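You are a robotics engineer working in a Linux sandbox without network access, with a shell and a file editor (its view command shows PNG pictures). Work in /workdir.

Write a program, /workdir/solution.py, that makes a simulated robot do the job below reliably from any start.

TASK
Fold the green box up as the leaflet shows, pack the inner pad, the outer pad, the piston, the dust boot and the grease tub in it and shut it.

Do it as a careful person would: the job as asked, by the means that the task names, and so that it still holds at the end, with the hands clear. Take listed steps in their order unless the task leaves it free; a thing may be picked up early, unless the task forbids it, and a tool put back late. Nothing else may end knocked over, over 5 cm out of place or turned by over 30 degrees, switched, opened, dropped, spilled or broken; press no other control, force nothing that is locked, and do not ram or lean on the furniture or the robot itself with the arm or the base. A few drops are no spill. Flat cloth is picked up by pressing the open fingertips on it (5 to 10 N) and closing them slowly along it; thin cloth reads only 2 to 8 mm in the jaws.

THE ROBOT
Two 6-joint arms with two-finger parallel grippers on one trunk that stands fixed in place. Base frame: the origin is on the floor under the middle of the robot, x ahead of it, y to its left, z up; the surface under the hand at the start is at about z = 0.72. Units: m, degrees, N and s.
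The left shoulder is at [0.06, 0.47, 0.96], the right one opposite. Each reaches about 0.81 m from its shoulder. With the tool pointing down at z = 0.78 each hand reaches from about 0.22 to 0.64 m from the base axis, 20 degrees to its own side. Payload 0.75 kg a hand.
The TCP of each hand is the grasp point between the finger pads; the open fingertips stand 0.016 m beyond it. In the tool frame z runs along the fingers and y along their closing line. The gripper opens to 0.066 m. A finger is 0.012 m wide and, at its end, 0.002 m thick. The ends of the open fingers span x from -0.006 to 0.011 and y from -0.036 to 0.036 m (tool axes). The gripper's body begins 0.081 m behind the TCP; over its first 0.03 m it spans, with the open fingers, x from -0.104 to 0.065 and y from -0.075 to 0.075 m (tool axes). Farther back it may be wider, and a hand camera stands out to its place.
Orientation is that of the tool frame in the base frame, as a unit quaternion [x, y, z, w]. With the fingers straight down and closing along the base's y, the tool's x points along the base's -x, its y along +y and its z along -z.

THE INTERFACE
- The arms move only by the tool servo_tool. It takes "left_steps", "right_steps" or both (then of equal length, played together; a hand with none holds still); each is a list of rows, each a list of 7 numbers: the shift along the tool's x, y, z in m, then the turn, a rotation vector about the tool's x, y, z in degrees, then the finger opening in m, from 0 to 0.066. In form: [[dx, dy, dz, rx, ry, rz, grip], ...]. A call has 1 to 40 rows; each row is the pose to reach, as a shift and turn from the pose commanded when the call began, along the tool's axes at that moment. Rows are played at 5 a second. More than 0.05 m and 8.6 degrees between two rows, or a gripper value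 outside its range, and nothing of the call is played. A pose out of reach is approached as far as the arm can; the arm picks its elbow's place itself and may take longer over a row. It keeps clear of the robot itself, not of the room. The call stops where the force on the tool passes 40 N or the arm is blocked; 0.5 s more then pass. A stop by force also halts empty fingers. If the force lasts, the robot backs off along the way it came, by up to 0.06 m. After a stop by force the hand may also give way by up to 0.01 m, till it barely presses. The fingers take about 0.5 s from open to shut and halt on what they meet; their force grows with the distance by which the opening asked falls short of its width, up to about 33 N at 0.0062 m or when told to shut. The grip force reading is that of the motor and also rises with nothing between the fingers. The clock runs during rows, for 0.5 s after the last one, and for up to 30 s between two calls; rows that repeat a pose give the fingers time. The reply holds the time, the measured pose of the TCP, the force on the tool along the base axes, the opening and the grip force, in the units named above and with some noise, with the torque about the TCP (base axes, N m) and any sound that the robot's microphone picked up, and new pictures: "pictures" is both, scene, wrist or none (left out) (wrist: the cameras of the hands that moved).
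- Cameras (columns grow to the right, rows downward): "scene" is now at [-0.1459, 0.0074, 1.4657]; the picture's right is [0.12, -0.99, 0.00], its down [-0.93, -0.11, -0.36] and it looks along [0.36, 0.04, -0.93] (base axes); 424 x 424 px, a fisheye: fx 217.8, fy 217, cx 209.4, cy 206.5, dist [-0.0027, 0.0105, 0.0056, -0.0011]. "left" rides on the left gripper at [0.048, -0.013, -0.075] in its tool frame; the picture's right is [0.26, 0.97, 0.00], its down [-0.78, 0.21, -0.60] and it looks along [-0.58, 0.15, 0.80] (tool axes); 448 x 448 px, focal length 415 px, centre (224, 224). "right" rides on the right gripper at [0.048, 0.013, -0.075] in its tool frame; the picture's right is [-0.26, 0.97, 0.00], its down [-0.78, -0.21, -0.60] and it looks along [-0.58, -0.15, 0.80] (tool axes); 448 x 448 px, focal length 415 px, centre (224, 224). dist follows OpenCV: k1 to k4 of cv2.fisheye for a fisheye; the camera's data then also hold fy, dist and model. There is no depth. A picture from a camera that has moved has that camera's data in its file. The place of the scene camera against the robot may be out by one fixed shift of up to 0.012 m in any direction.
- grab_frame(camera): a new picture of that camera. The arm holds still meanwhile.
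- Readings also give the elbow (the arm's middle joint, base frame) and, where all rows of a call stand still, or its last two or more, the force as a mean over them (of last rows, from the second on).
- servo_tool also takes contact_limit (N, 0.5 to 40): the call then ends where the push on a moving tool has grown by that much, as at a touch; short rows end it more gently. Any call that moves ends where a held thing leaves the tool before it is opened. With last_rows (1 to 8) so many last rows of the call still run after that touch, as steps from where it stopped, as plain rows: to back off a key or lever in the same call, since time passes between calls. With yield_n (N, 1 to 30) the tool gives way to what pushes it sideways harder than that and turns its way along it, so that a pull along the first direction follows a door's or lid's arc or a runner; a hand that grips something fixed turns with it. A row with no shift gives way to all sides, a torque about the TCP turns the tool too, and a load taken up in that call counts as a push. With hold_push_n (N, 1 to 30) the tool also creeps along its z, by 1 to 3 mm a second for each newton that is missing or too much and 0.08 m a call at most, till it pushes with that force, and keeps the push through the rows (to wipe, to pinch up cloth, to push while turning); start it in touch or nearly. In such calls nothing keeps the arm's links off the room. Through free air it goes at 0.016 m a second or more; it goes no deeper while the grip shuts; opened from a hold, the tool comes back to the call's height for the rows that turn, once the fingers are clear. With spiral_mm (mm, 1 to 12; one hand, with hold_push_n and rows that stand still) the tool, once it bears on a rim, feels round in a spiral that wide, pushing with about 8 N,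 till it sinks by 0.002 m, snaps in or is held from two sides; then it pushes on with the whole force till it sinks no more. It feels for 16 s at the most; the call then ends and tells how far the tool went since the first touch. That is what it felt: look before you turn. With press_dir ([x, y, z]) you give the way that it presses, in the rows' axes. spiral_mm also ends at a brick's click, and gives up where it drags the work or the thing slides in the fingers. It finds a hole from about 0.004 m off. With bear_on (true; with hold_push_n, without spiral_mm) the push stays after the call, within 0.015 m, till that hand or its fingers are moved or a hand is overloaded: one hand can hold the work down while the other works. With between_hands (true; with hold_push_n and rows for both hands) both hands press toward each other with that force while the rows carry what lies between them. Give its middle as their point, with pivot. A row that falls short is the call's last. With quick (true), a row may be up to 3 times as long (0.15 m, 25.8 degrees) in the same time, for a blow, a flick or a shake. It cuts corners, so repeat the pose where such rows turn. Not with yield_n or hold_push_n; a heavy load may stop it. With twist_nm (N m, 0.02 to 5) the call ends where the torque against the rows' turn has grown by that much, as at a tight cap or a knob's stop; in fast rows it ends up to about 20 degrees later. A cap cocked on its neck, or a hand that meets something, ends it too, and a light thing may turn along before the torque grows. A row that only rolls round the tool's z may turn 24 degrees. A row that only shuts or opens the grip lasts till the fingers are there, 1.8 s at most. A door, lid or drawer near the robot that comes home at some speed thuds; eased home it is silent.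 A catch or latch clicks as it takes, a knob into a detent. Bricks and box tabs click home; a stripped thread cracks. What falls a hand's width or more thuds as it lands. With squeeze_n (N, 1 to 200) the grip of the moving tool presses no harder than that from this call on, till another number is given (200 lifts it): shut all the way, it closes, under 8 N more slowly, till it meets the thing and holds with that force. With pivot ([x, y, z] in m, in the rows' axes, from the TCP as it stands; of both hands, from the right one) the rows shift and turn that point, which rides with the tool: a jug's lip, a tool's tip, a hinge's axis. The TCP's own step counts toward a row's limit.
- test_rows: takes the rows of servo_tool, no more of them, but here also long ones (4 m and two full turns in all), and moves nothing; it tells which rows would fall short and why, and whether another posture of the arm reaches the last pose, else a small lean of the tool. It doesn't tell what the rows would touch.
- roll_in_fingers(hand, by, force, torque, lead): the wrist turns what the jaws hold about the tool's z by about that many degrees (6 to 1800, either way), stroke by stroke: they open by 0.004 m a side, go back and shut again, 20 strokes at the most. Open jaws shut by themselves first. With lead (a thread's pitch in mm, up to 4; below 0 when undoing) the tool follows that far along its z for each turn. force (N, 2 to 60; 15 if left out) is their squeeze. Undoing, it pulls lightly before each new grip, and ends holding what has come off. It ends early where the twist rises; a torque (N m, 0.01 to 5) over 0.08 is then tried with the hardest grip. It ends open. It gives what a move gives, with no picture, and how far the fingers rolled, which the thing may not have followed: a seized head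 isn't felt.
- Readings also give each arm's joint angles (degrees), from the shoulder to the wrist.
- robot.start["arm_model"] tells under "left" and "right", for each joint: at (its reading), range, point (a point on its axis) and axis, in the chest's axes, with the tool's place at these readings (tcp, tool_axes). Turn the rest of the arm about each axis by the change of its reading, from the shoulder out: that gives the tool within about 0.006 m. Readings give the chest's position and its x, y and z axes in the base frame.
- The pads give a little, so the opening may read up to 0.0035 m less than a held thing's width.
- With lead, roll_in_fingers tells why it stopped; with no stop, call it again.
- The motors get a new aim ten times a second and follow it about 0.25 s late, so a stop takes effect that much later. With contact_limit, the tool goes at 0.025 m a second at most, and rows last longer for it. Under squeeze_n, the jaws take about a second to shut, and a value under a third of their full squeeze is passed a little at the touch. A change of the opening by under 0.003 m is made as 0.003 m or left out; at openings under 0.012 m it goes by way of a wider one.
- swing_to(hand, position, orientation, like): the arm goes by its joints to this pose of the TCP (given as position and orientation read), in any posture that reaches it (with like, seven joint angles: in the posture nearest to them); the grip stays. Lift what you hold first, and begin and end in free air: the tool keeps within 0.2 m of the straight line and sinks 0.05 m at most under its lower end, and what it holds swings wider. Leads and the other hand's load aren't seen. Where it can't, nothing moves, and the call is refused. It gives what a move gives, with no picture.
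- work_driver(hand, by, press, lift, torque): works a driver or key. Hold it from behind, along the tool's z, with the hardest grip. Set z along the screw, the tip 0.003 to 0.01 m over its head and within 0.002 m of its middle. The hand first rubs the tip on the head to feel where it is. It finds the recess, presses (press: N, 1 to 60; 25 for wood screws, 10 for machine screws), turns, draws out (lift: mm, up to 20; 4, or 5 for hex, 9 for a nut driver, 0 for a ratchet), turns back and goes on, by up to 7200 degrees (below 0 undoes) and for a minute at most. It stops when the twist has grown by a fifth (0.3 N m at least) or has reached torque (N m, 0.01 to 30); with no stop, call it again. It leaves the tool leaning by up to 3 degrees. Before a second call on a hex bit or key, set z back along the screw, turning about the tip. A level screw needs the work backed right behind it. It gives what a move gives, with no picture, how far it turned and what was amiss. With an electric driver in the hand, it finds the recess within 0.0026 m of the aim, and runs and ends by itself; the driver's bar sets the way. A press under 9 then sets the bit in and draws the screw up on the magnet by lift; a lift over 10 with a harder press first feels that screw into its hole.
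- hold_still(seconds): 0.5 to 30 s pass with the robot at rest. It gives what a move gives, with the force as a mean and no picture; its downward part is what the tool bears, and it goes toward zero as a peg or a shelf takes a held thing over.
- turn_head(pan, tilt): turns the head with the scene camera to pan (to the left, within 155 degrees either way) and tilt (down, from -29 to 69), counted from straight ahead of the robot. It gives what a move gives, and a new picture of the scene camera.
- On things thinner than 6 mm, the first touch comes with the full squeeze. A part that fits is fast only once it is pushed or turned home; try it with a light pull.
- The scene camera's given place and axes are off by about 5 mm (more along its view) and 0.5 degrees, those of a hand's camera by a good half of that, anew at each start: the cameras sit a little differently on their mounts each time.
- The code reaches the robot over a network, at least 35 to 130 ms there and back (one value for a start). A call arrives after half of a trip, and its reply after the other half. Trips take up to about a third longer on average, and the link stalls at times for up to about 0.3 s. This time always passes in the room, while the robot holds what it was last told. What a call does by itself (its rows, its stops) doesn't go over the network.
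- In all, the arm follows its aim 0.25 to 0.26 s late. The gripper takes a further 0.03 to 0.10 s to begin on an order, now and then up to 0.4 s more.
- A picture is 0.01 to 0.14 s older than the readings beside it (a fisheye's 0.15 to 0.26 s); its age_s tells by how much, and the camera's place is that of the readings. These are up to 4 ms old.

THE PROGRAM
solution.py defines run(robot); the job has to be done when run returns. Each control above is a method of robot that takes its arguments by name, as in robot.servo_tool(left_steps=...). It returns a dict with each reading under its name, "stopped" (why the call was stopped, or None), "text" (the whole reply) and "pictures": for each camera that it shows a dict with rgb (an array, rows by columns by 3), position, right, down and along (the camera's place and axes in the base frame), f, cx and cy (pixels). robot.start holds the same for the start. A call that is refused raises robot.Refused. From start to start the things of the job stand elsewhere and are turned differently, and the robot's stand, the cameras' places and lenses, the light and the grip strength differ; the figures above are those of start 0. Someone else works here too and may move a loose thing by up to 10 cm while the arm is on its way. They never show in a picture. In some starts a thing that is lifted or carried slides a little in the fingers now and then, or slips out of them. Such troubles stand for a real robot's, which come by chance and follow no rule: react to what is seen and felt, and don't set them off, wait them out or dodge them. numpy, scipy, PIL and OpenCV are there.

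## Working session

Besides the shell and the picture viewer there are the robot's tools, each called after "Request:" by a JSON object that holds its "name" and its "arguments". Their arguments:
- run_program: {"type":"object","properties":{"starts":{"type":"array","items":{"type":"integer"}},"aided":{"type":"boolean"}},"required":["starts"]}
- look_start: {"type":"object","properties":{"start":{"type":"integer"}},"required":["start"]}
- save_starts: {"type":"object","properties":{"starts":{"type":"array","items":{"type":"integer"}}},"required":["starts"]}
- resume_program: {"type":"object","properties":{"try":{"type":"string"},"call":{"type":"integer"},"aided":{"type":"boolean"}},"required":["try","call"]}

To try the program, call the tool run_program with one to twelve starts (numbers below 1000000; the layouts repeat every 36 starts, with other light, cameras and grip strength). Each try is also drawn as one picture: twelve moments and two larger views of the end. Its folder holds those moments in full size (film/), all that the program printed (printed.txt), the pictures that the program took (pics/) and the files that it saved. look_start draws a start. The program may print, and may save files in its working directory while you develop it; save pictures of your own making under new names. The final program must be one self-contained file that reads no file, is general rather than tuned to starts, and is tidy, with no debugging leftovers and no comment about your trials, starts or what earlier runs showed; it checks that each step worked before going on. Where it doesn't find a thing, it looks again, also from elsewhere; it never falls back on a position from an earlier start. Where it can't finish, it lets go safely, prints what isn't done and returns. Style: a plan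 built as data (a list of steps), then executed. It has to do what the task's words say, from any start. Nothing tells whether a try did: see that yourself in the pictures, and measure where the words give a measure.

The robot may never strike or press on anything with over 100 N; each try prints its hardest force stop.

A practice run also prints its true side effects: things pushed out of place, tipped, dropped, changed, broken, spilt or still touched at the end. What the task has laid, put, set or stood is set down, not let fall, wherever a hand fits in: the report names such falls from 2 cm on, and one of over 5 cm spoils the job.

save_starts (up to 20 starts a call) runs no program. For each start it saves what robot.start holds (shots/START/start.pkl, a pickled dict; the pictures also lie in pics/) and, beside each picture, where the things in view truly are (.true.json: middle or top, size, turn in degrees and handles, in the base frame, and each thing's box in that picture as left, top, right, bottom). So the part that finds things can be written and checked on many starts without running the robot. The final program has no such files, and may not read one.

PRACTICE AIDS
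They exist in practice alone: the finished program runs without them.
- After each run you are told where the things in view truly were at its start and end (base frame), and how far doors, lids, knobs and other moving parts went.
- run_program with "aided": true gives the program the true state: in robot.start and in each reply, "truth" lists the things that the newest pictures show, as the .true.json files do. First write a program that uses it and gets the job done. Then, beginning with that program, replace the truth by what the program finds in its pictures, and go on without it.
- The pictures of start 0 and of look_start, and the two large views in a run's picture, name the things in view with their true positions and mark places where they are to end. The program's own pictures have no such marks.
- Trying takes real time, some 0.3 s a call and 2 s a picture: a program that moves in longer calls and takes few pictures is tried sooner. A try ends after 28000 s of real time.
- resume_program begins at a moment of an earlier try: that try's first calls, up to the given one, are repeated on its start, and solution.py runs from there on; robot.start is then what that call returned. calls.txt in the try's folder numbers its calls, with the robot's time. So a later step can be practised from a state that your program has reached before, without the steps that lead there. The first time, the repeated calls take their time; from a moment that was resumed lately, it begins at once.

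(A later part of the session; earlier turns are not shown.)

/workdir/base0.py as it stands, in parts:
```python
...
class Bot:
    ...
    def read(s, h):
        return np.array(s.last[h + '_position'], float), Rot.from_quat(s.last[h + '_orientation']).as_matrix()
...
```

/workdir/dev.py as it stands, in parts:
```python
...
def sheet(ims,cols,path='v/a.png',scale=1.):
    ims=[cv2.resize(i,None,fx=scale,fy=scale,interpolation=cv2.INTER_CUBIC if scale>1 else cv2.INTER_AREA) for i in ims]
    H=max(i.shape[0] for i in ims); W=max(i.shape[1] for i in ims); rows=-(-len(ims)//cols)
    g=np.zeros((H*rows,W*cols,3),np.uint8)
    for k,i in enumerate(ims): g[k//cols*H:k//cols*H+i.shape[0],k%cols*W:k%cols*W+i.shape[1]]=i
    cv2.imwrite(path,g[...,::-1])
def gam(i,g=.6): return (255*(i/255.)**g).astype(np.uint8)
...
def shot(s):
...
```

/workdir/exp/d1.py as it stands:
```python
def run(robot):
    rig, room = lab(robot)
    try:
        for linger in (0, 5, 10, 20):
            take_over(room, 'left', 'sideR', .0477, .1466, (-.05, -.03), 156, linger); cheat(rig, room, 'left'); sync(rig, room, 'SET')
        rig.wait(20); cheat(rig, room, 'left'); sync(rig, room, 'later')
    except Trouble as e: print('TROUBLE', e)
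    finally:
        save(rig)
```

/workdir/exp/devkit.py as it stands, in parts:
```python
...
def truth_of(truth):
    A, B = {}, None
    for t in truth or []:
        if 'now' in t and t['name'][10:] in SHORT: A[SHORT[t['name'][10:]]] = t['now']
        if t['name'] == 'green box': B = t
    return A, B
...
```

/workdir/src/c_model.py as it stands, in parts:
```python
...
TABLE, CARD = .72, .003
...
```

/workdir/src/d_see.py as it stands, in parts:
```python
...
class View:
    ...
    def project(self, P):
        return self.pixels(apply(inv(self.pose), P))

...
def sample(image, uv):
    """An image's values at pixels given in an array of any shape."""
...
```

```bash
cd /workdir; cat src/d_see.py src/e_fit.py
```

```text
# ---------------------------------------------------------------- pictures

class View:
    """One picture with its camera."""

    def __init__(self, picture, pose=None, own_fingers=None):
        self.rgb = np.asarray(picture['rgb'], np.float32)
        self.pose = frame(np.array([picture[k] for k in ('right', 'down', 'along')]).T, picture['position']) if pose is None else pose
        self.focal = vec(picture['f'], picture.get('fy', picture['f']))
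        self.centre = vec(picture['cx'], picture['cy']) - .5
        self.dist = np.asarray(picture['dist'], float) if picture.get('model') == 'fisheye' else None
        r, g, b = cv2.split(cv2.GaussianBlur(self.rgb, (0, 0), .7))
        self.light = (r + g + b) / 3
        self.green = np.clip(np.minimum(g - (r + b) / 2, g - r + .3 * self.light), 0, None)
        self.share = self.green / (self.light + 8)
        self.hidden = np.zeros(self.light.shape, np.float32) if own_fingers is None else own_fingers

    def pixels(self, P):
        """Where points, given in camera axes, lie in the picture."""
        if self.dist is None:
            return P[..., :2] / np.maximum(P[..., 2:], 1e-3) * self.focal + self.centre
        r = np.maximum(np.linalg.norm(P[..., :2], axis=-1, keepdims=True), 1e-9)
        t = np.arctan2(r, P[..., 2:])
        return P[..., :2] / r * t * np.polyval([*self.dist[::-1], 1], t * t) * self.focal + self.centre

    def rays(self, uv):
        """The directions, in camera axes, of these pixels."""
        m = (uv - self.centre) / self.focal
        if self.dist is None:
            d = np.concatenate([m, np.ones_like(m[..., :1])], -1)
            return d / np.linalg.norm(d, axis=-1, keepdims=True)
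        r = np.maximum(np.linalg.norm(m, axis=-1, keepdims=True), 1e-9)
        t = r
        for _ in range(4):
            t = r / np.polyval([*self.dist[::-1], 1], t * t)
        return np.concatenate([m / r * np.sin(t), np.cos(t)], -1)

    def project(self, P):
        return self.pixels(apply(inv(self.pose), P))

    def onto(self, uv, height):
        """Where the pixels' rays meet a level plane."""
        d = self.rays(np.asarray(uv, float)) @ self.pose[:3, :3].T
        return self.pose[:3, 3] + d * (height - self.pose[2, 3]) / np.minimum(d[..., 2:], -1e-3)

    def inside(self, uv, margin=3):
        return ((uv > margin) & (uv < np.array(self.light.shape[::-1]) - 1 - margin)).all(-1)


def sample(image, uv):
    """An image's values at pixels given in an array of any shape."""
    uv = np.asarray(uv, np.float32)
    flat = uv.reshape(-1, 2)
    grid = np.pad(flat, ((0, 256 - len(flat) % 256), (0, 0))).reshape(-1, 256, 2)
    values = cv2.remap(image, grid, None, cv2.INTER_LINEAR, borderMode=cv2.BORDER_REPLICATE)
    return values.reshape((-1,) + image.shape[2:])[:len(flat)].reshape(uv.shape[:-1] + image.shape[2:])


def _rim(outline, hole=False, step=.004):
    """Points along an outline, with the outward direction at each."""
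    points, normals = [], []
    for a, b in zip(outline, np.roll(outline, -1, 0)):
        n = int(round(np.linalg.norm(b - a) / step))
        d = unit(b - a) * (-1 if hole else 1)
        points += [a + (b - a) * (k + .5) / n for k in range(n)]
        normals += [(d[1], -d[0])] * n
    return np.array(points), np.array(normals)


def _stencil(name):
    """A panel as a mask of two cells a millimetre, and the corner where it begins."""
    outline = PANELS[name][3]
    corner = outline.min(0) - .002
    mask = np.zeros(np.ceil((outline.max(0) + .002 - corner) * 2000).astype(int)[::-1], np.uint8)
    for shape, value in [(outline, 1)] + [(slot, 0) for slot in SLOTS if name == 'floor']:
        cv2.fillPoly(mask, [np.round((shape - corner) * 32000).astype(np.int32)], value, shift=4)
    return mask, corner


NAMES = list(PANELS)
STENCILS = [_stencil(name) for name in NAMES]
_rims = [(k, *_rim(PANELS[name][3])) for k, name in enumerate(NAMES)] + [(0, *_rim(slot, True)) for slot in SLOTS]
RIM_PANEL = np.concatenate([np.full(len(p), k) for k, p, n in _rims])
RIM_POINT = np.vstack([p for k, p, n in _rims])
RIM_NORMAL = np.vstack([n for k, p, n in _rims])


def _carries(fold, name):
    return name is not None and (name == fold or _carries(fold, PANELS[name][0]))


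CARRIES = {fold: np.array([_carries(fold, name) for name in NAMES]) for fold in FOLDS}


def _on_hinge(panel, point):
    folds = [fold for fold in FOLDS if NAMES[panel] in (fold, PANELS[fold][0])]
    return any(np.linalg.norm(np.cross(vec(*point, CARD / 2) - PANELS[fold][1], PANELS[fold][2])) < .0005 for fold in folds)


RIM_CUT = np.array([not _on_hinge(*pair) for pair in zip(RIM_PANEL, RIM_POINT)])


def cast(to_camera, rays):
    """For each ray the first panel that it meets (-1 for none), and whether it meets a face of it and not a cut edge;
    to_camera holds each panel's frame."""
    hit, face, depth = np.full(len(rays), -1), np.zeros(len(rays), bool), np.full(len(rays), np.inf)
    for k, (mask, corner) in enumerate(STENCILS):
        T, outline = inv(to_camera[k]), PANELS[NAMES[k]][3]
        o, d = T[:3, 3], rays @ T[:3, :3].T
        t = (np.array([(*outline.min(0), 0), (*outline.max(0), CARD)])[:, None] - o) / np.where(np.abs(d) < 1e-9, 1e-9, d)
        enter, leave = t.min(0).max(1), t.max(0).min(1)
        some = np.flatnonzero((enter < leave) & (enter > .01) & (enter < depth))
        passed = o[:2] + d[some, :2] * np.linspace(enter[some], leave[some], 5)[..., None]
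        cell = np.round((passed - corner) * 2000).astype(int)
        inside = mask[cell[..., 1], cell[..., 0]] > 0
        met = some[inside.any(0)]
        hit[met], depth[met], face[met] = k, enter[met], inside[0, inside.any(0)] & (t.min(0)[met].argmax(1) == 2)
    return hit, face


def visible_rim(view, box_to_camera, frames):
    """The rim points at which the camera should see the green end: their panels, their places in camera axes,
    their pixels, and the directions in the picture away from the green."""
    to_camera = np.array([box_to_camera @ frames[name] for name in NAMES])
    eye = np.array([inv(T)[2, 3] for T in to_camera])
    index, level = np.tile(np.arange(len(RIM_PANEL)), 2), np.repeat((0., CARD), len(RIM_PANEL))
    panel = RIM_PANEL[index]
    R = to_camera[panel, :3, :3]
    P = np.einsum('nij,nj->ni', R, np.column_stack([RIM_POINT[index], level])) + to_camera[panel, :3, 3]
    along = np.einsum('nij,nj->ni', R[:, :, :2], RIM_NORMAL[index, ::-1] * (-1, 1))
    near, uv = (eye[panel] - level) * (level - CARD / 2) > 0, view.pixels(P)
    keep = (P[:, 2] > .03) & view.inside(uv) & (sample(view.hidden, uv) < .5)
    panel, P, uv, along, near, cut = (a[keep] for a in (panel, P, uv, along, near, RIM_CUT[index]))
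    normal = (view.pixels(P + 1e-4 * along) - uv)[:, ::-1] * (1, -1)
    normal /= np.maximum(np.linalg.norm(normal, axis=1, keepdims=True), 1e-9)
    hit, face = (a.reshape(2, -1) for a in cast(to_camera, view.rays(np.vstack([uv - 2.5 * normal, uv + 2.5 * normal]))))
    green, beyond = np.where(face[0], hit, hit[::-1])
    keep = (face[0] != face[1]) & np.where(near, (green == panel) & ((beyond < 0) | cut & (beyond == panel)), cut & (beyond == panel) & (green != panel))
    return panel[keep], P[keep], uv[keep], (normal * np.where(face[0], 1, -1)[:, None])[keep]


def green_edges(view, uv, normal, reach):
    """How far along each normal the green ends, and whether such an edge was found."""
    steps = np.arange(-reach - 2, reach + 2.01, .5)
    line = uv[:, None] + normal[:, None] * steps[:, None]
    green, share, hidden = sample(view.green, line), sample(view.share, line), sample(view.hidden, line)
    inner, outer = green[:, :-8], green[:, 8:]
    at = steps[4:-4]
    fall = (green[:, 3:-5] - green[:, 5:-3]) / (inner + 4)
    good = (share[:, :-8] > .16) & (outer < .55 * inner) & (hidden[:, 8:] < .5) & (hidden[:, :-8] < .5) & view.inside(line[:, 4:-4])
    score = np.where(good, fall * np.exp(-.7 * (at / reach) ** 2), 0)
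    k = np.clip(score.argmax(1), 1, len(at) - 2)
    rows = np.arange(len(uv))
    slope = green[:, 3:-5] - green[:, 5:-3]
    a, b, c = slope[rows, k - 1], slope[rows, k], slope[rows, k + 1]
    fine = np.clip(.5 * (a - c) / np.minimum(a - 2 * b + c, -1e-6), -1, 1)
    return at[k] + .5 * fine, score[rows, k] > .06


# ---------------------------------------------------------------- the fingers in their own camera

CAMERA = {'left': frame(Rotation.from_rotvec([-31.17, -23.97, 72.38], degrees=True).as_matrix(), (.048, -.013, -.0745)),
          'right': frame(Rotation.from_rotvec([-25.65, -33.36, 100.75], degrees=True).as_matrix(), (.048, .013, -.0745))}
TIP = vec(.003, 0, .016)
WIDE = .066


def nudge(x):
    """The small motion with shift x[:3] and rotation vector x[3:]."""
    return frame(cv2.Rodrigues(np.asarray(x[3:6], float))[0], x[:3])


def finger_corners(side, width):
    return np.array([(x, side * (width / 2 + y), z) for z, xs, ys in ((.016, (-.002, .0076), (0, .003)), (-.045, (-.025, .029), (.005, .029)))
                     for x in xs for y in ys])


def finger_mask(view, mount, width, margin=4):
    mask = np.zeros(view.light.shape, np.uint8)
    for side in (-1, 1):
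        uv = view.pixels(apply(inv(mount), finger_corners(side, width)))
        cv2.fillConvexPoly(mask, cv2.convexHull(np.round(uv).astype(np.int32)), 1)
    return cv2.dilate(mask, np.ones((2 * margin + 1,) * 2)).astype(np.float32)


def find_mount(hand, views):
    """Where the camera sits on the hand, from the outline of the open fingers in its pictures."""
    rows = []
    for s in (-1, 1):
        a, b, c = vec(-1.9, s * 33, 16), vec(7.6, s * 33, 16), vec(7.6, s * 36.4, 16)
        for start, way, spread in ((a, vec(-.364, s * .102, -1), np.linspace(1.5, 30, 20)), (a, b - a, np.linspace(.2, .8, 8)),
                                   (c, vec(.204, s * .425, -1), np.linspace(1.5, 14, 12))):
            rows += [(start + way * t, way, vec(2.5, s * 37, -5)) for t in spread]
    points, ways, middles = (np.array(column) / 1000 for column in zip(*rows))
    light = np.percentile([v.light for v in views], 75, axis=0).astype(np.float32)
    spread, x = vec(.0025, .0025, .0025, .003, .003, .003), np.zeros(6)

    def seen(P, x):
        return views[0].pixels(apply(inv(CAMERA[hand] @ nudge(x)), P))

    for reach in (35, 25, 12, 6, 3, 3):
        uv = seen(points, x)
        normal = (seen(points + .01 * ways, x) - uv)[:, ::-1] * (1, -1)
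        normal *= (np.sign((normal * (uv - seen(middles, x))).sum(1)) / np.linalg.norm(normal, axis=1))[:, None]
        steps = np.arange(-reach - 2, reach + 2.1, .25)
        profile = sample(light, uv[:, None] + normal[:, None] * steps[:, None])
        dark, bright = profile[:, :-16], profile[:, 16:]
        score = (profile[:, 10:-6] - profile[:, 6:-10]) / (dark + 15) * (dark < 55) * (bright > 1.5 * dark + 8)
        slope = (profile[:, 10:-6] - profile[:, 6:-10]) * (score > .5 * score.max(1, keepdims=True))
        offset, found = steps[8:-8][slope.argmax(1)], score.max(1) > .15
        J = np.array([((seen(points, x + 1e-5 * e) - uv) * normal).sum(1) / 1e-5 for e in np.eye(6)]).T
        x = x + robust_step(J[found], offset[found], max(.5, reach / 5), np.diag(spread ** -2), -x)[0]
    return CAMERA[hand] @ nudge(x)


def robust_step(J, error, scale, prior, pull):
    """A least squares step that discounts outliers; the prior pulls toward the step pull. Also gives the weighted normal matrix."""
    step = np.zeros(J.shape[1])
    for k in (3, 2, 1, 1, 1):
        weight = 1 / (1 + ((error - J @ step) / (k * scale)) ** 2) / (3 * scale ** 2)
        H = J.T @ (J * weight[:, None])
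        step = np.linalg.solve(H + prior, J.T @ (weight * error) + prior @ pull)
    return step, H


# ---------------------------------------------------------------- fitting the box to pictures

def rim_slopes(view, box_to_camera, angles, loose):
    """The rim points that a camera should see: their panels, pixels and normals, and how each moves along its normal
    with the box's pose, with the loose folds and with the camera's pose."""
    frames = panel_frames(angles)
    panel, P, uv, normal = visible_rim(view, box_to_camera, frames)
    G = np.stack([((view.pixels(P + 1e-5 * e) - uv) * normal).sum(1) / 1e-5 for e in np.eye(3)], 1)
    Pb, Gb = apply(inv(box_to_camera), P), G @ box_to_camera[:3, :3]
    columns = [Gb, np.cross(Pb, Gb)]
    for name in loose:
        parent, point, axis, _ = PANELS[name]
        columns.append(np.cross(Pb - apply(frames[parent], point), Gb) @ (frames[parent][:3, :3] @ axis) * CARRIES[name][panel])
    return panel, uv, normal, np.column_stack([*columns, -G, -np.cross(P, G)])


def prior_of(loose, box_spread=(.006, 3.), camera_spread=(.0012, .25)):
    """How firmly the box's pose, the loose folds and the camera's pose are known beforehand."""
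    shift, yaw = box_spread
    spread = [shift, shift, .0004, .002, .002, np.radians(yaw), *np.radians(list(loose.values()))]
    return np.diag(np.array(spread + [camera_spread[0]] * 3 + [np.radians(camera_spread[1])] * 3) ** -2.)


class Fit:
    """The box's pose, its loose folds (each given with its spread) and a small correction of the camera, fitted to the edges
    in a picture. What the folds in but carry is left out."""

    def __init__(self, view, pose, angles=(), loose=(), but=(), reaches=(12, 8, 5, 3, 3), **spreads):
        self.pose, self.angles, self.camera, loose = pose, dict(angles), view.pose, dict(loose)
        prior = prior_of(loose, **spreads)
        total, used = np.zeros(len(prior)), ~np.any([np.zeros(len(NAMES))] + [CARRIES[name] for name in but], 0)
        for reach in reaches:
            panel, uv, normal, J = rim_slopes(view, inv(self.camera) @ self.pose, self.angles, loose)
            offset, found = green_edges(view, uv, normal, reach if view.dist is None else max(2, reach / 3))
            found &= used[panel]
            step, self.information = robust_step(J[found], offset[found], max(.5, reach / 4), prior, -total)
            total += step
            self.pose, self.camera = self.pose @ nudge(step[:6]), self.camera @ nudge(step[-6:])
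            for name, change in zip(loose, step[6:]):
                self.angles[name] = self.angles.get(name, 0.) + np.degrees(change)
        self.panel, self.close = panel[used[panel]], (found & (np.abs(offset - J @ step) < 1.2))[used[panel]]
        self.count, self.share = self.close.sum(), self.close.sum() / max(len(self.close), 1)
        self.doubt = np.sqrt(np.diag(np.linalg.inv(self.information + prior)))


def find_angle(view, box_to_camera, angles, name, low, high):
    """The angle of a fold at which the rim of what it carries fits a picture best."""
    def match(angle):
        panel, _, uv, normal = visible_rim(view, box_to_camera, panel_frames({**angles, name: angle}))
        own = CARRIES[name][panel]
        return (green_edges(view, uv[own], normal[own], 2.5)[1] - .4).sum()
    return max(np.arange(low, high + 1, 2.5), key=match)


def find_box(view, angles=(), guess=None, reach=.35, turns=180):
    """The box's pose as one picture has it, by a search over places and turns, and how well it matches."""
    cell, frames = .004, panel_frames(dict(angles))
    guess = frame(p=(.4, .15, TABLE)) if guess is None else guess
    half, size = int((reach + .33) / cell), int(.33 / cell)
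    x, y = np.meshgrid(*[guess[k, 3] + cell * np.arange(-half, half + 1) for k in (0, 1)])
    P = apply(inv(view.pose), np.stack([x, y, np.full(x.shape, TABLE + CARD)], -1))
    uv = view.pixels(P)
    known = view.inside(uv) & (P[..., 2] > .02) & (sample(view.hidden, uv) < .5)
    red, blue = sample(view.rgb[..., 0], uv), sample(view.rgb[..., 2], uv)
    green = sample(view.share, uv) > .18
    evidence = (known * (green - 1. * (~green & (red > 1.25 * blue + 5)))).astype(np.float32)
    eye = view.pose[:3, 3] - guess[:3, 3]
    corners = [apply(frames[name], np.pad(outline, ((0, 0), (0, 1)))) for name, (_, _, _, outline) in PANELS.items()]
    best = (-np.inf, None)
    for yaw in yaw_of(guess) + np.arange(-turns, turns + .1, 3 if turns > 45 else 1.5):
        shape = np.zeros((2 * size + 1,) * 2, np.uint8)
        for points in (points @ turn(EZ, yaw).T for points in corners):
            shadow = points + (points - eye) * points[:, 2:] / (eye[2] - points[:, 2:])
            cv2.fillPoly(shape, [np.round((shadow[:, :2] / cell + size) * 16).astype(np.int32)], 1, shift=4)
        match = cv2.matchTemplate(evidence, shape.astype(np.float32), cv2.TM_CCORR) / shape.sum()
        row, column = np.unravel_index(match.argmax(), match.shape)
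        if match[row, column] > best[0]:
            best = (match[row, column], frame(turn(EZ, yaw), (x[0, column + size], y[row + size, 0], TABLE)))
    return best[1], best[0]


def yaw_of(T):
    return np.degrees(np.arctan2(T[1, 0], T[0, 0]))
```

```bash
cd /workdir; cat > /tmp/a1.py <<'E'
import sys; sys.path.insert(0,'/workdir')
from dev import *
ims=[]
for s in (2,21,31,0,20,34):
    V,T=shot(s); v=V['scene']
    g=np.stack(np.meshgrid(np.arange(.9,0,-.002),np.arange(.6,-.6,-.002),indexing='ij'),-1)
    P=np.dstack([g,np.full(g.shape[:2],TABLE)])
    im=gam(np.clip(sample(v.rgb,v.project(P)),0,255),.75).copy()
    for y in np.arange(-.5,.6,.1): im[::8,int((.6-y)/.002)]=255 if abs(y)>.01 else (255,0,255)
    for x in np.arange(.1,.9,.1): im[int((.9-x)/.002),::8]=255
    cv2.putText(im,str(s),(5,20),0,.7,(255,255,0),2); ims.append(im)
    if s in (2,21,31): print(s,{k:np.round(t.get('centre',t.get('top'))[:2],2).tolist() for k,t in T.items() if 'green box ' not in k})
sheet(ims,3,scale=.85)
E
python3 /tmp/a1.py
```

```text
2 {'green box': [0.31, 0.18], 'inner pad': [0.48, -0.07], 'outer pad': [0.61, 0.07], 'piston': [0.59, -0.08], 'dust boot': [0.52, -0.15], 'grease tub': [0.53, 0.03]}
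21 {'green box': [0.32, 0.21], 'inner pad': [0.44, -0.1], 'outer pad': [0.47, 0.03], 'piston': [0.34, -0.02], 'dust boot': [0.63, 0.19], 'grease tub': [0.65, 0.11], 'leaflet': [0.51, 0.49]}
31 {'green box': [0.31, 0.17], 'inner pad': [0.52, -0.07], 'outer pad': [0.61, 0.1], 'piston': [0.45, -0.09], 'dust boot': [0.54, 0.02], 'grease tub': [0.59, -0.03], 'leaflet': [0.61, 0.42]}
```

View /workdir/v/a.png

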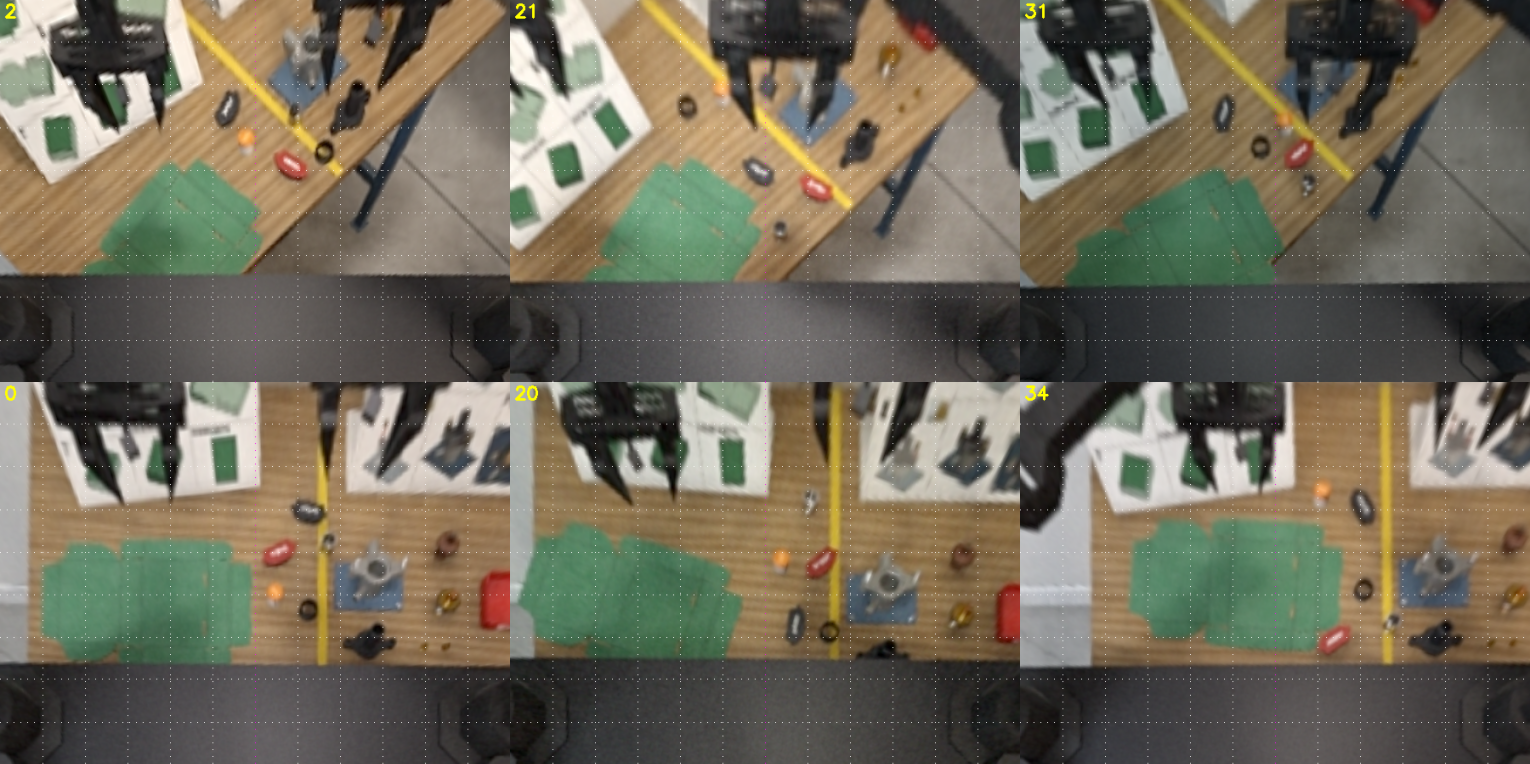

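```bash
cd /workdir; for s in 3 10 26 34; do echo "### $s"; awk '/^== 15/,/^== 16/' runs/069_start$s/printed.txt | cut -c1-175 | grep -v '^slide\|^head\|^box\|left the tool' ; done
```

```text
### 3
== 15 fold the front wall up and roll the inner wall over | call 354 t 667
floor left [-0.01 -0.56 -0.83] cost 0.01 slack 17 gap 23 q [ 41.  24. 119.  66.  29. -15.]
359  fit 119 0.88 moved 1 -2 0.4 err 5 4 0.7 front 0(0) | 
inner wall right [ 0.    0.07 -1.  ] cost 0.05 slack 23 gap 53 q [53. 32. 94.  3. 54. 49.]
365 work       tip -1 -124 35.6 miss -0.9 -1.7 0.0 F -11 -28 11 w 66.0 g 0 | inner 16.9 sideR 88.5 top 37.7 | 322 55 721 y-1 t0
368  fit 150 0.91 moved -2 1 0.3 err 2 5 0.7 front -1(-0) | sideL 97(92) top 10(14) inner 8(2)
front wall right [ 0.    0.59 -0.81] cost 0.07 slack 20 gap 16 q [ 39.  22. 121.  67.  32. -21.]
376  fit 201 0.89 moved 2 -0 -0.2 err 4 4 0.5 front 35(-99) | top 9(16) inner 10(4)
inner wall right [ 0.    0.57 -0.82] cost 1.10 slack 10 gap 14 q [ 39.  18. 127.  69.  32. -24.]
379 roll       tip -20 -66 9.6 miss -0.1 -0.2 0.1 F -4 -8 6 w 32.3 g 1 | fearL 90.0 fearR 90.0 front 90.5 inner 57.4 top 98.2 | 323 55 721 y-1 t0
381 pinch      tip -19 -75 11.7 miss 1.3 -1.2 5.9 F 4 9 0 w 11.6 g 27 | back 0.5 inner 110.2 sideL 91.5 top 69.9 | 324 55 722 y-1 t0
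382 rub        tip -19 -75 6.1 miss 1.0 -1.3 -1.9 F -3 -6 18 w 8.9 g 14 | inner 100.9 top 79.5 | 324 55 721 y-1 t0 heard=click, click
386  fit 155 0.79 moved 1 1 0.1 err 4 6 0.5 front 90(90) | inner 95(100)
== 16 fold the left lid wing up | call 390 t 754
### 10
== 15 fold the front wall up and roll the inner wall over | call 396 t 742
floor left [-0.01 -0.56 -0.83] cost 0.01 slack 18 gap 22 q [ 40.  24. 119.  62.  31. -17.]
401  fit 98 0.82 moved 2 -2 0.3 err 9 1 0.4 front 0(0) | 
inner wall right [ 0.    0.07 -1.  ] cost 0.05 slack 21 gap 55 q [53. 33. 93.  2. 54. 51.]
407 work       tip 0 -121 37.1 miss 0.4 1.0 1.5 F -10 -28 12 w 65.9 g 0 | inner 36.9 top 24.0 | 323 61 721 y-1 t0
410  fit 144 0.88 moved -0 -0 -0.5 err 8 0 -0.1 front -1(-0) | 
front wall right [ 0.15  0.58 -0.8 ] cost 3.77 slack 6 gap 8 q [ 46.  17. 129.  85.  19. -31.]
418  fit 200 0.79 moved 2 2 -0.4 err 10 3 -0.6 front 37(-99) | top 5(9) inner 11(15)
inner wall right [ 0.02  0.57 -0.82] cost 2.20 slack 8 gap 11 q [ 40.  18. 127.  68.  29. -20.]
420 roll       tip -18 -65 21.2 miss 1.6 0.6 11.7 F -2 -13 19 w 34.7 g 9 | fearL 92.8 fearR 92.8 front 90.7 inner 45.2 sideL 91.4 sideR 91.4 top 98.6 | 323 61 721 y-1 t0
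422 pinch      tip -17 -70 20.6 miss 3.0 4.2 14.9 F -1 -4 10 w 22.1 g 24 | inner 74.8 top 86.0 | 324 62 721 y-1 t0
423 rub        tip -16 -70 19.0 miss 3.8 3.3 11.0 F -8 -19 29 w 19.9 g 13 | fearL 89.9 fearR 89.9 | 324 62 721 y-1 t0
425 seat       tip -20 -72 22.1 miss -0.5 1.0 2.1 F -8 -19 23 w 18.5 g 14 | front 88.6 inner 76.0 top 87.3 | 324 61 721 y-1 t0
427 seat       tip -21 -72 20.4 miss -1.0 0.8 0.4 F -6 -15 21 w 18.5 g 17 | inner 78.4 top 85.7 | 324 61 721 y-1 t0
429 seat       tip -22 -73 18.7 miss -1.6 0.8 -1.3 F -7 -16 20 w 19.1 g 11 | inner 79.1 top 85.2 | 323 61 721 y-2 t0
433  fit 162 0.73 moved -1 -3 -0.1 err 8 0 -0.1 front 54(-99) | 
inner wall right [ 0.02  0.57 -0.82] cost 1.40 slack 9 gap 13 q [ 47.  22. 118.  59.  28.  -4.]
435 roll       tip -19 -64 18.3 miss 0.5 1.9 8.8 F -5 -17 15 w 31.9 g 8 | fearL 93.6 fearR 93.6 front 90.7 inner 66.4 top 84.6 | 324 61 721 y-2 t0
437 pinch      tip -17 -72 18.4 miss 3.0 2.2 12.6 F -6 -17 6 w 11.1 g 27 | fearL 90.0 fearR 90.0 inner 110.3 top 69.7 | 325 62 721 y-1 t0
438 rub        tip -17 -72 9.4 miss 3.1 1.6 1.4 F -2 -5 20 w 9.0 g 13 | inner 100.9 top 79.6 | 325 62 721 y-1 t0 heard=click, click
442  fit 162 0.71 moved 5 4 0.2 err 11 2 -0.1 front 93(90) | 
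== 16 fold the left lid wing up | call 446 t 881
### 26
== 15 fold the front wall up and roll the inner wall over | call 434 t 842
floor left [ 0.   -0.56 -0.83] cost 0.04 slack 14 gap 22 q [ 44.  24. 119.  57.  26. -14.]
439  fit 104 0.86 moved 2 -4 -0.3 err -4 -6 -0.3 front 1(0) | top -4(-0)
inner wall right [ 0.    0.07 -1.  ] cost 0.05 slack 23 gap 55 q [51. 32. 94.  6. 50. 52.]
445 work       tip -1 -122 36.1 miss -0.5 0.6 0.5 F -12 -28 11 w 65.9 g 0 | inner 18.6 top 37.4 | 336 58 721 y0 t0
448  fit 138 0.90 moved 1 1 0.0 err -5 -4 -0.3 front 0(-0) | sideR 95(92) sideL 96(92) top 9(14) inner 9(4)
front wall right [ 0.    0.59 -0.81] cost 0.06 slack 17 gap 29 q [ 37.  22. 120.  69.  30. -16.]
454  fit 184 0.83 moved 1 -1 -0.1 err -4 -5 -0.4 front 36(-99) | top 10(16)
inner wall right [ 0.    0.57 -0.82] cost 0.93 slack 11 gap 13 q [ 37.  18. 126.  71.  29. -20.]
456 roll       tip -19 -64 12.8 miss 0.9 2.2 3.3 F -2 -6 8 w 33.0 g 2 | fearL 90.2 fearR 90.5 front 90.5 inner 54.2 top 98.5 | 337 58 721 y0 t0
458 pinch      tip -19 -74 14.3 miss 1.2 0.7 8.5 F 6 9 -1 w 10.9 g 33 | back 0.8 fearR 90.0 inner 111.0 sideL 91.5 top 69.1 | 338 58 722 y0 t1
459 rub        tip -20 -73 3.0 miss 0.1 0.0 -5.0 F -4 -8 17 w 9.0 g 13 | back 0.2 inner 102.1 top 78.3 | 338 58 721 y0 t0
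461 seat       tip -29 -80 4.2 miss -8.9 -6.7 -15.8 F -9 -13 11 w 9.4 g 14 | inner 101.4 top 79.0 | 332 50 721 y-2 t0
463 seat       tip -26 -80 5.1 miss -6.2 -6.5 -14.9 F -11 -19 14 w 9.2 g 21 | top 79.5 | 334 51 721 y-1 t0 heard=click, click
467  fit 120 0.71 moved 2 -5 -0.9 err 1 -3 -0.1 front 86(90)? | sideL 87(92)
470  fit 165 0.93 moved -3 -5 -1.3 err -5 -3 -0.5 front 87(90) | 
== 16 fold the left lid wing up | call 474 t 945
### 34
== 15 fold the front wall up and roll the inner wall over | call 340 t 661
floor left [-0.01 -0.56 -0.83] cost 0.01 slack 17 gap 24 q [ 39.  23. 120.  66.  29. -18.]
345  fit 130 0.86 moved -0 -2 0.6 err -3 1 0.0 front 1(0) | bearR 97(92)
inner wall right [ 0.    0.07 -1.  ] cost 0.05 slack 23 gap 54 q [54. 31. 94.  3. 50. 54.]
349 work       tip -1 -123 35.6 miss -0.8 -0.3 0.1 F -10 -26 12 w 65.9 g 0 | inner 30.3 sideR 89.8 top 27.7 | 329 61 721 y0 t0
352  fit 140 0.90 moved 2 0 -0.1 err -2 2 -0.1 front 1(-0) | bearR 97(92) top 5(9)
front wall right [ 0.    0.59 -0.81] cost 0.04 slack 15 gap 29 q [ 40.  21. 121.  67.  27. -16.]
360  fit 135 0.92 moved -0 -1 0.0 err -3 2 -0.1 front 37(-99) | bearR 97(92) top 7(11)
inner wall right [ 0.    0.57 -0.82] cost 1.27 slack 10 gap 11 q [ 40.  17. 127.  69.  26. -19.]
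362 roll       tip -18 -63 14.5 miss 1.7 2.7 5.0 F -0 -5 11 w 33.9 g 5 | fearL 91.6 fearR 91.7 front 90.6 inner 51.9 top 98.1 | 330 60 721 y0 t0
364 pinch      tip -18 -69 15.3 miss 2.3 5.0 9.5 F 6 12 1 w 19.8 g 17 | fearL 92.5 fearR 92.2 inner 91.0 sideL 91.4 top 75.8 | 330 60 721 y0 t0
365 rub        tip -18 -70 11.0 miss 1.8 3.5 3.0 F -4 -10 22 w 17.0 g 12 | fearL 89.6 fearR 89.5 front 88.9 inner 93.5 | 330 60 721 y0 t0
367 seat       tip -23 -72 18.3 miss -2.7 0.8 -1.7 F -7 -10 20 w 15.0 g 14 | inner 96.1 top 74.6 | 329 58 721 y-1 t0
369 seat       tip -23 -76 15.8 miss -3.4 -2.3 -4.2 F -8 -12 20 w 9.0 g 22 | front 90.4 inner 103.8 top 76.6 | 329 57 721 y-1 t0
371 seat       tip -24 -77 7.0 miss -4.5 -3.7 -13.0 F -3 -5 11 w 9.6 g 9 | front 89.7 inner 99.5 top 80.9 | 328 56 721 y-1 t0
375  fit 123 0.80 moved 3 -2 -0.3 err 2 3 0.1 front 88(90) | top 76(81) inner 92(98)
== 16 fold the left lid wing up | call 379 t 766
```

```bash
cd /workdir; cat /tmp/d1.py; echo ------; cat /tmp/i1.py; echo -----; python3 - <<'E'
import re
for s in (3,34):
    L=[l.split() for l in open(f'/workdir/runs/069_start{s}/calls.txt') if l.split()[0].isdigit()]
    print(len(L)); print(open(f'/workdir/runs/069_start{s}/calls.txt').read()[6000:6700])
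    import collections
    print(collections.Counter(l[3] for l in L))
E
```

```text
import sys; sys.path.insert(0,'/workdir')
import dev; from dev import *
import time
def fake(room,name,places,over):
    h,g,p=choose_move(room,name,places,over); room.parts[name]=p
def insp(room,hand,worked=(),near=('floor',)):
    room.unsure|=set(worked)
    for n in room.unsure: room.angles.setdefault(n,0.)
    if 'front' in worked: [room.angles.setdefault(n,0.) for n in FRONT]
    loose = {name: 4. for name, angle in room.angles.items() if abs(angle) > 2} | {name: 8. for name in worked}
    frames = panel_frames(room.angles); t=time.time()
    target = apply(room.box, np.mean([apply(frames[name], (*PANELS[name][3].mean(0), 0)) for name in worked or near], 0))
    o=viewpoints(room,hand,target,loose,worked); room.rig.look=lambda c:1; ok=look_from(room,hand,o); print('   inspect',worked,len(o),ok,room.note[:28],(room.rig.arm[hand].aim@CAMERA[hand])[:3,2].round(2),'%.1fs'%(time.time()-t))
    room.unsure=set()
    if room.angles.get('top')==80: room.rig.clicks=2
dev.move_part=fake; dev.confirm=lambda r:None; dev.inspect=insp; dev.still_in_place=lambda r:True
rig,room=dry(65,int(sys.argv[1])); room.unsure=set()
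class R: Refused=KeyboardInterrupt
rig.robot=R
for st in PLAN[2:]:
    print('==',st[0],rig.rows//5)
    if not carry_out(room,st): break
------
import sys; sys.path.insert(0,'/workdir')
from dev import *
import time
def go(run,s,lo,hi,unsure):
    L=load(run,s); n=0
    for e in L:
        if 'reply' in e: n=e['n']
        elif 'snap' in e and e['snap']!='scene' and lo<=n<=hi:
            rig,room=dry(run,s,n); room.unsure=set(unsure); v=hide_robot(room,view_of(e),e['snap'])
            loose = {name: 4. for name, angle in room.angles.items() if abs(angle) > 2} | dict.fromkeys(room.unsure, 8.) | ({'top': 4., 'inner': 6.} if 'front' in unsure else {})
            t=time.time(); fit,shown=fit_box(room,v,room.box,loose); A=truth_of(e['truth'])[0]
            print(s,n,fit.count,'%.2f'%fit.share,shown,' '.join('%s %.0f(%.0f)'%(k,fit.angles[k],A.get(k,-99)) for k in (FRONT if 'front' in unsure else unsure)),'%.1fs'%(time.time()-t))
go(66,0,526,548,['front']); go(66,7,505,530,['front']); go(66,17,466,512,['front'])
-----
724
 grab_frame
270 501.0 s servo_tool
271 502.0 s servo_tool
272 502.9 s servo_tool
273 503.9 s servo_tool
274 505.5 s servo_tool
275 508.9 s servo_tool
276 510.9 s servo_tool
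277 510.9 s grab_frame
278 514.0 s servo_tool
279 517.5 s servo_tool
280 520.1 s servo_tool
281 520.1 s grab_frame
282 523.1 s servo_tool
283 524.1 s servo_tool
284 525.1 s servo_tool
285 526.0 s servo_tool
286 527.9 s servo_tool
287 531.3 s servo_tool
288 533.4 s servo_tool
289 533.4 s grab_frame
290 536.5 s servo_tool
291 539.9 s servo_tool
292 542.4 s servo_tool
293 542.4 s grab_frame
294 545.0 s servo_tool
295 545.9 s servo_tool
296 546.9 s servo_tool
297 547.9 s servo_tool
298 549.5 s servo_tool
299 552.8 s servo_too
Counter({'servo_tool': 583, 'grab_frame': 108, 'hold_still': 26, 'swing_to': 5, 'turn_head': 2})
757
o_tool
270 510.4 s servo_tool
271 512.1 s servo_tool
272 515.5 s servo_tool
273 517.7 s servo_tool
274 517.8 s grab_frame
275 520.9 s servo_tool
276 524.4 s servo_tool
277 527.0 s servo_tool
278 527.1 s grab_frame
279 530.0 s servo_tool
280 531.0 s servo_tool
281 532.0 s servo_tool
282 533.0 s servo_tool
283 534.6 s servo_tool
284 538.1 s servo_tool
285 540.2 s servo_tool
286 540.3 s grab_frame
287 543.4 s servo_tool
288 549.0 s servo_tool
289 549.1 s grab_frame
290 551.9 s servo_tool
291 555.2 s servo_tool
292 555.2 s grab_frame
293 557.1 s servo_tool
294 561.7 s servo_tool
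295 565.3 s servo_tool
296 567.5 s servo_tool
297 569.6 s servo_tool
298 569.7 s grab_frame
299 573.5 s servo_tool
300
Counter({'servo_tool': 587, 'grab_frame': 138, 'hold_still': 26, 'swing_to': 4, 'turn_head': 2})
```

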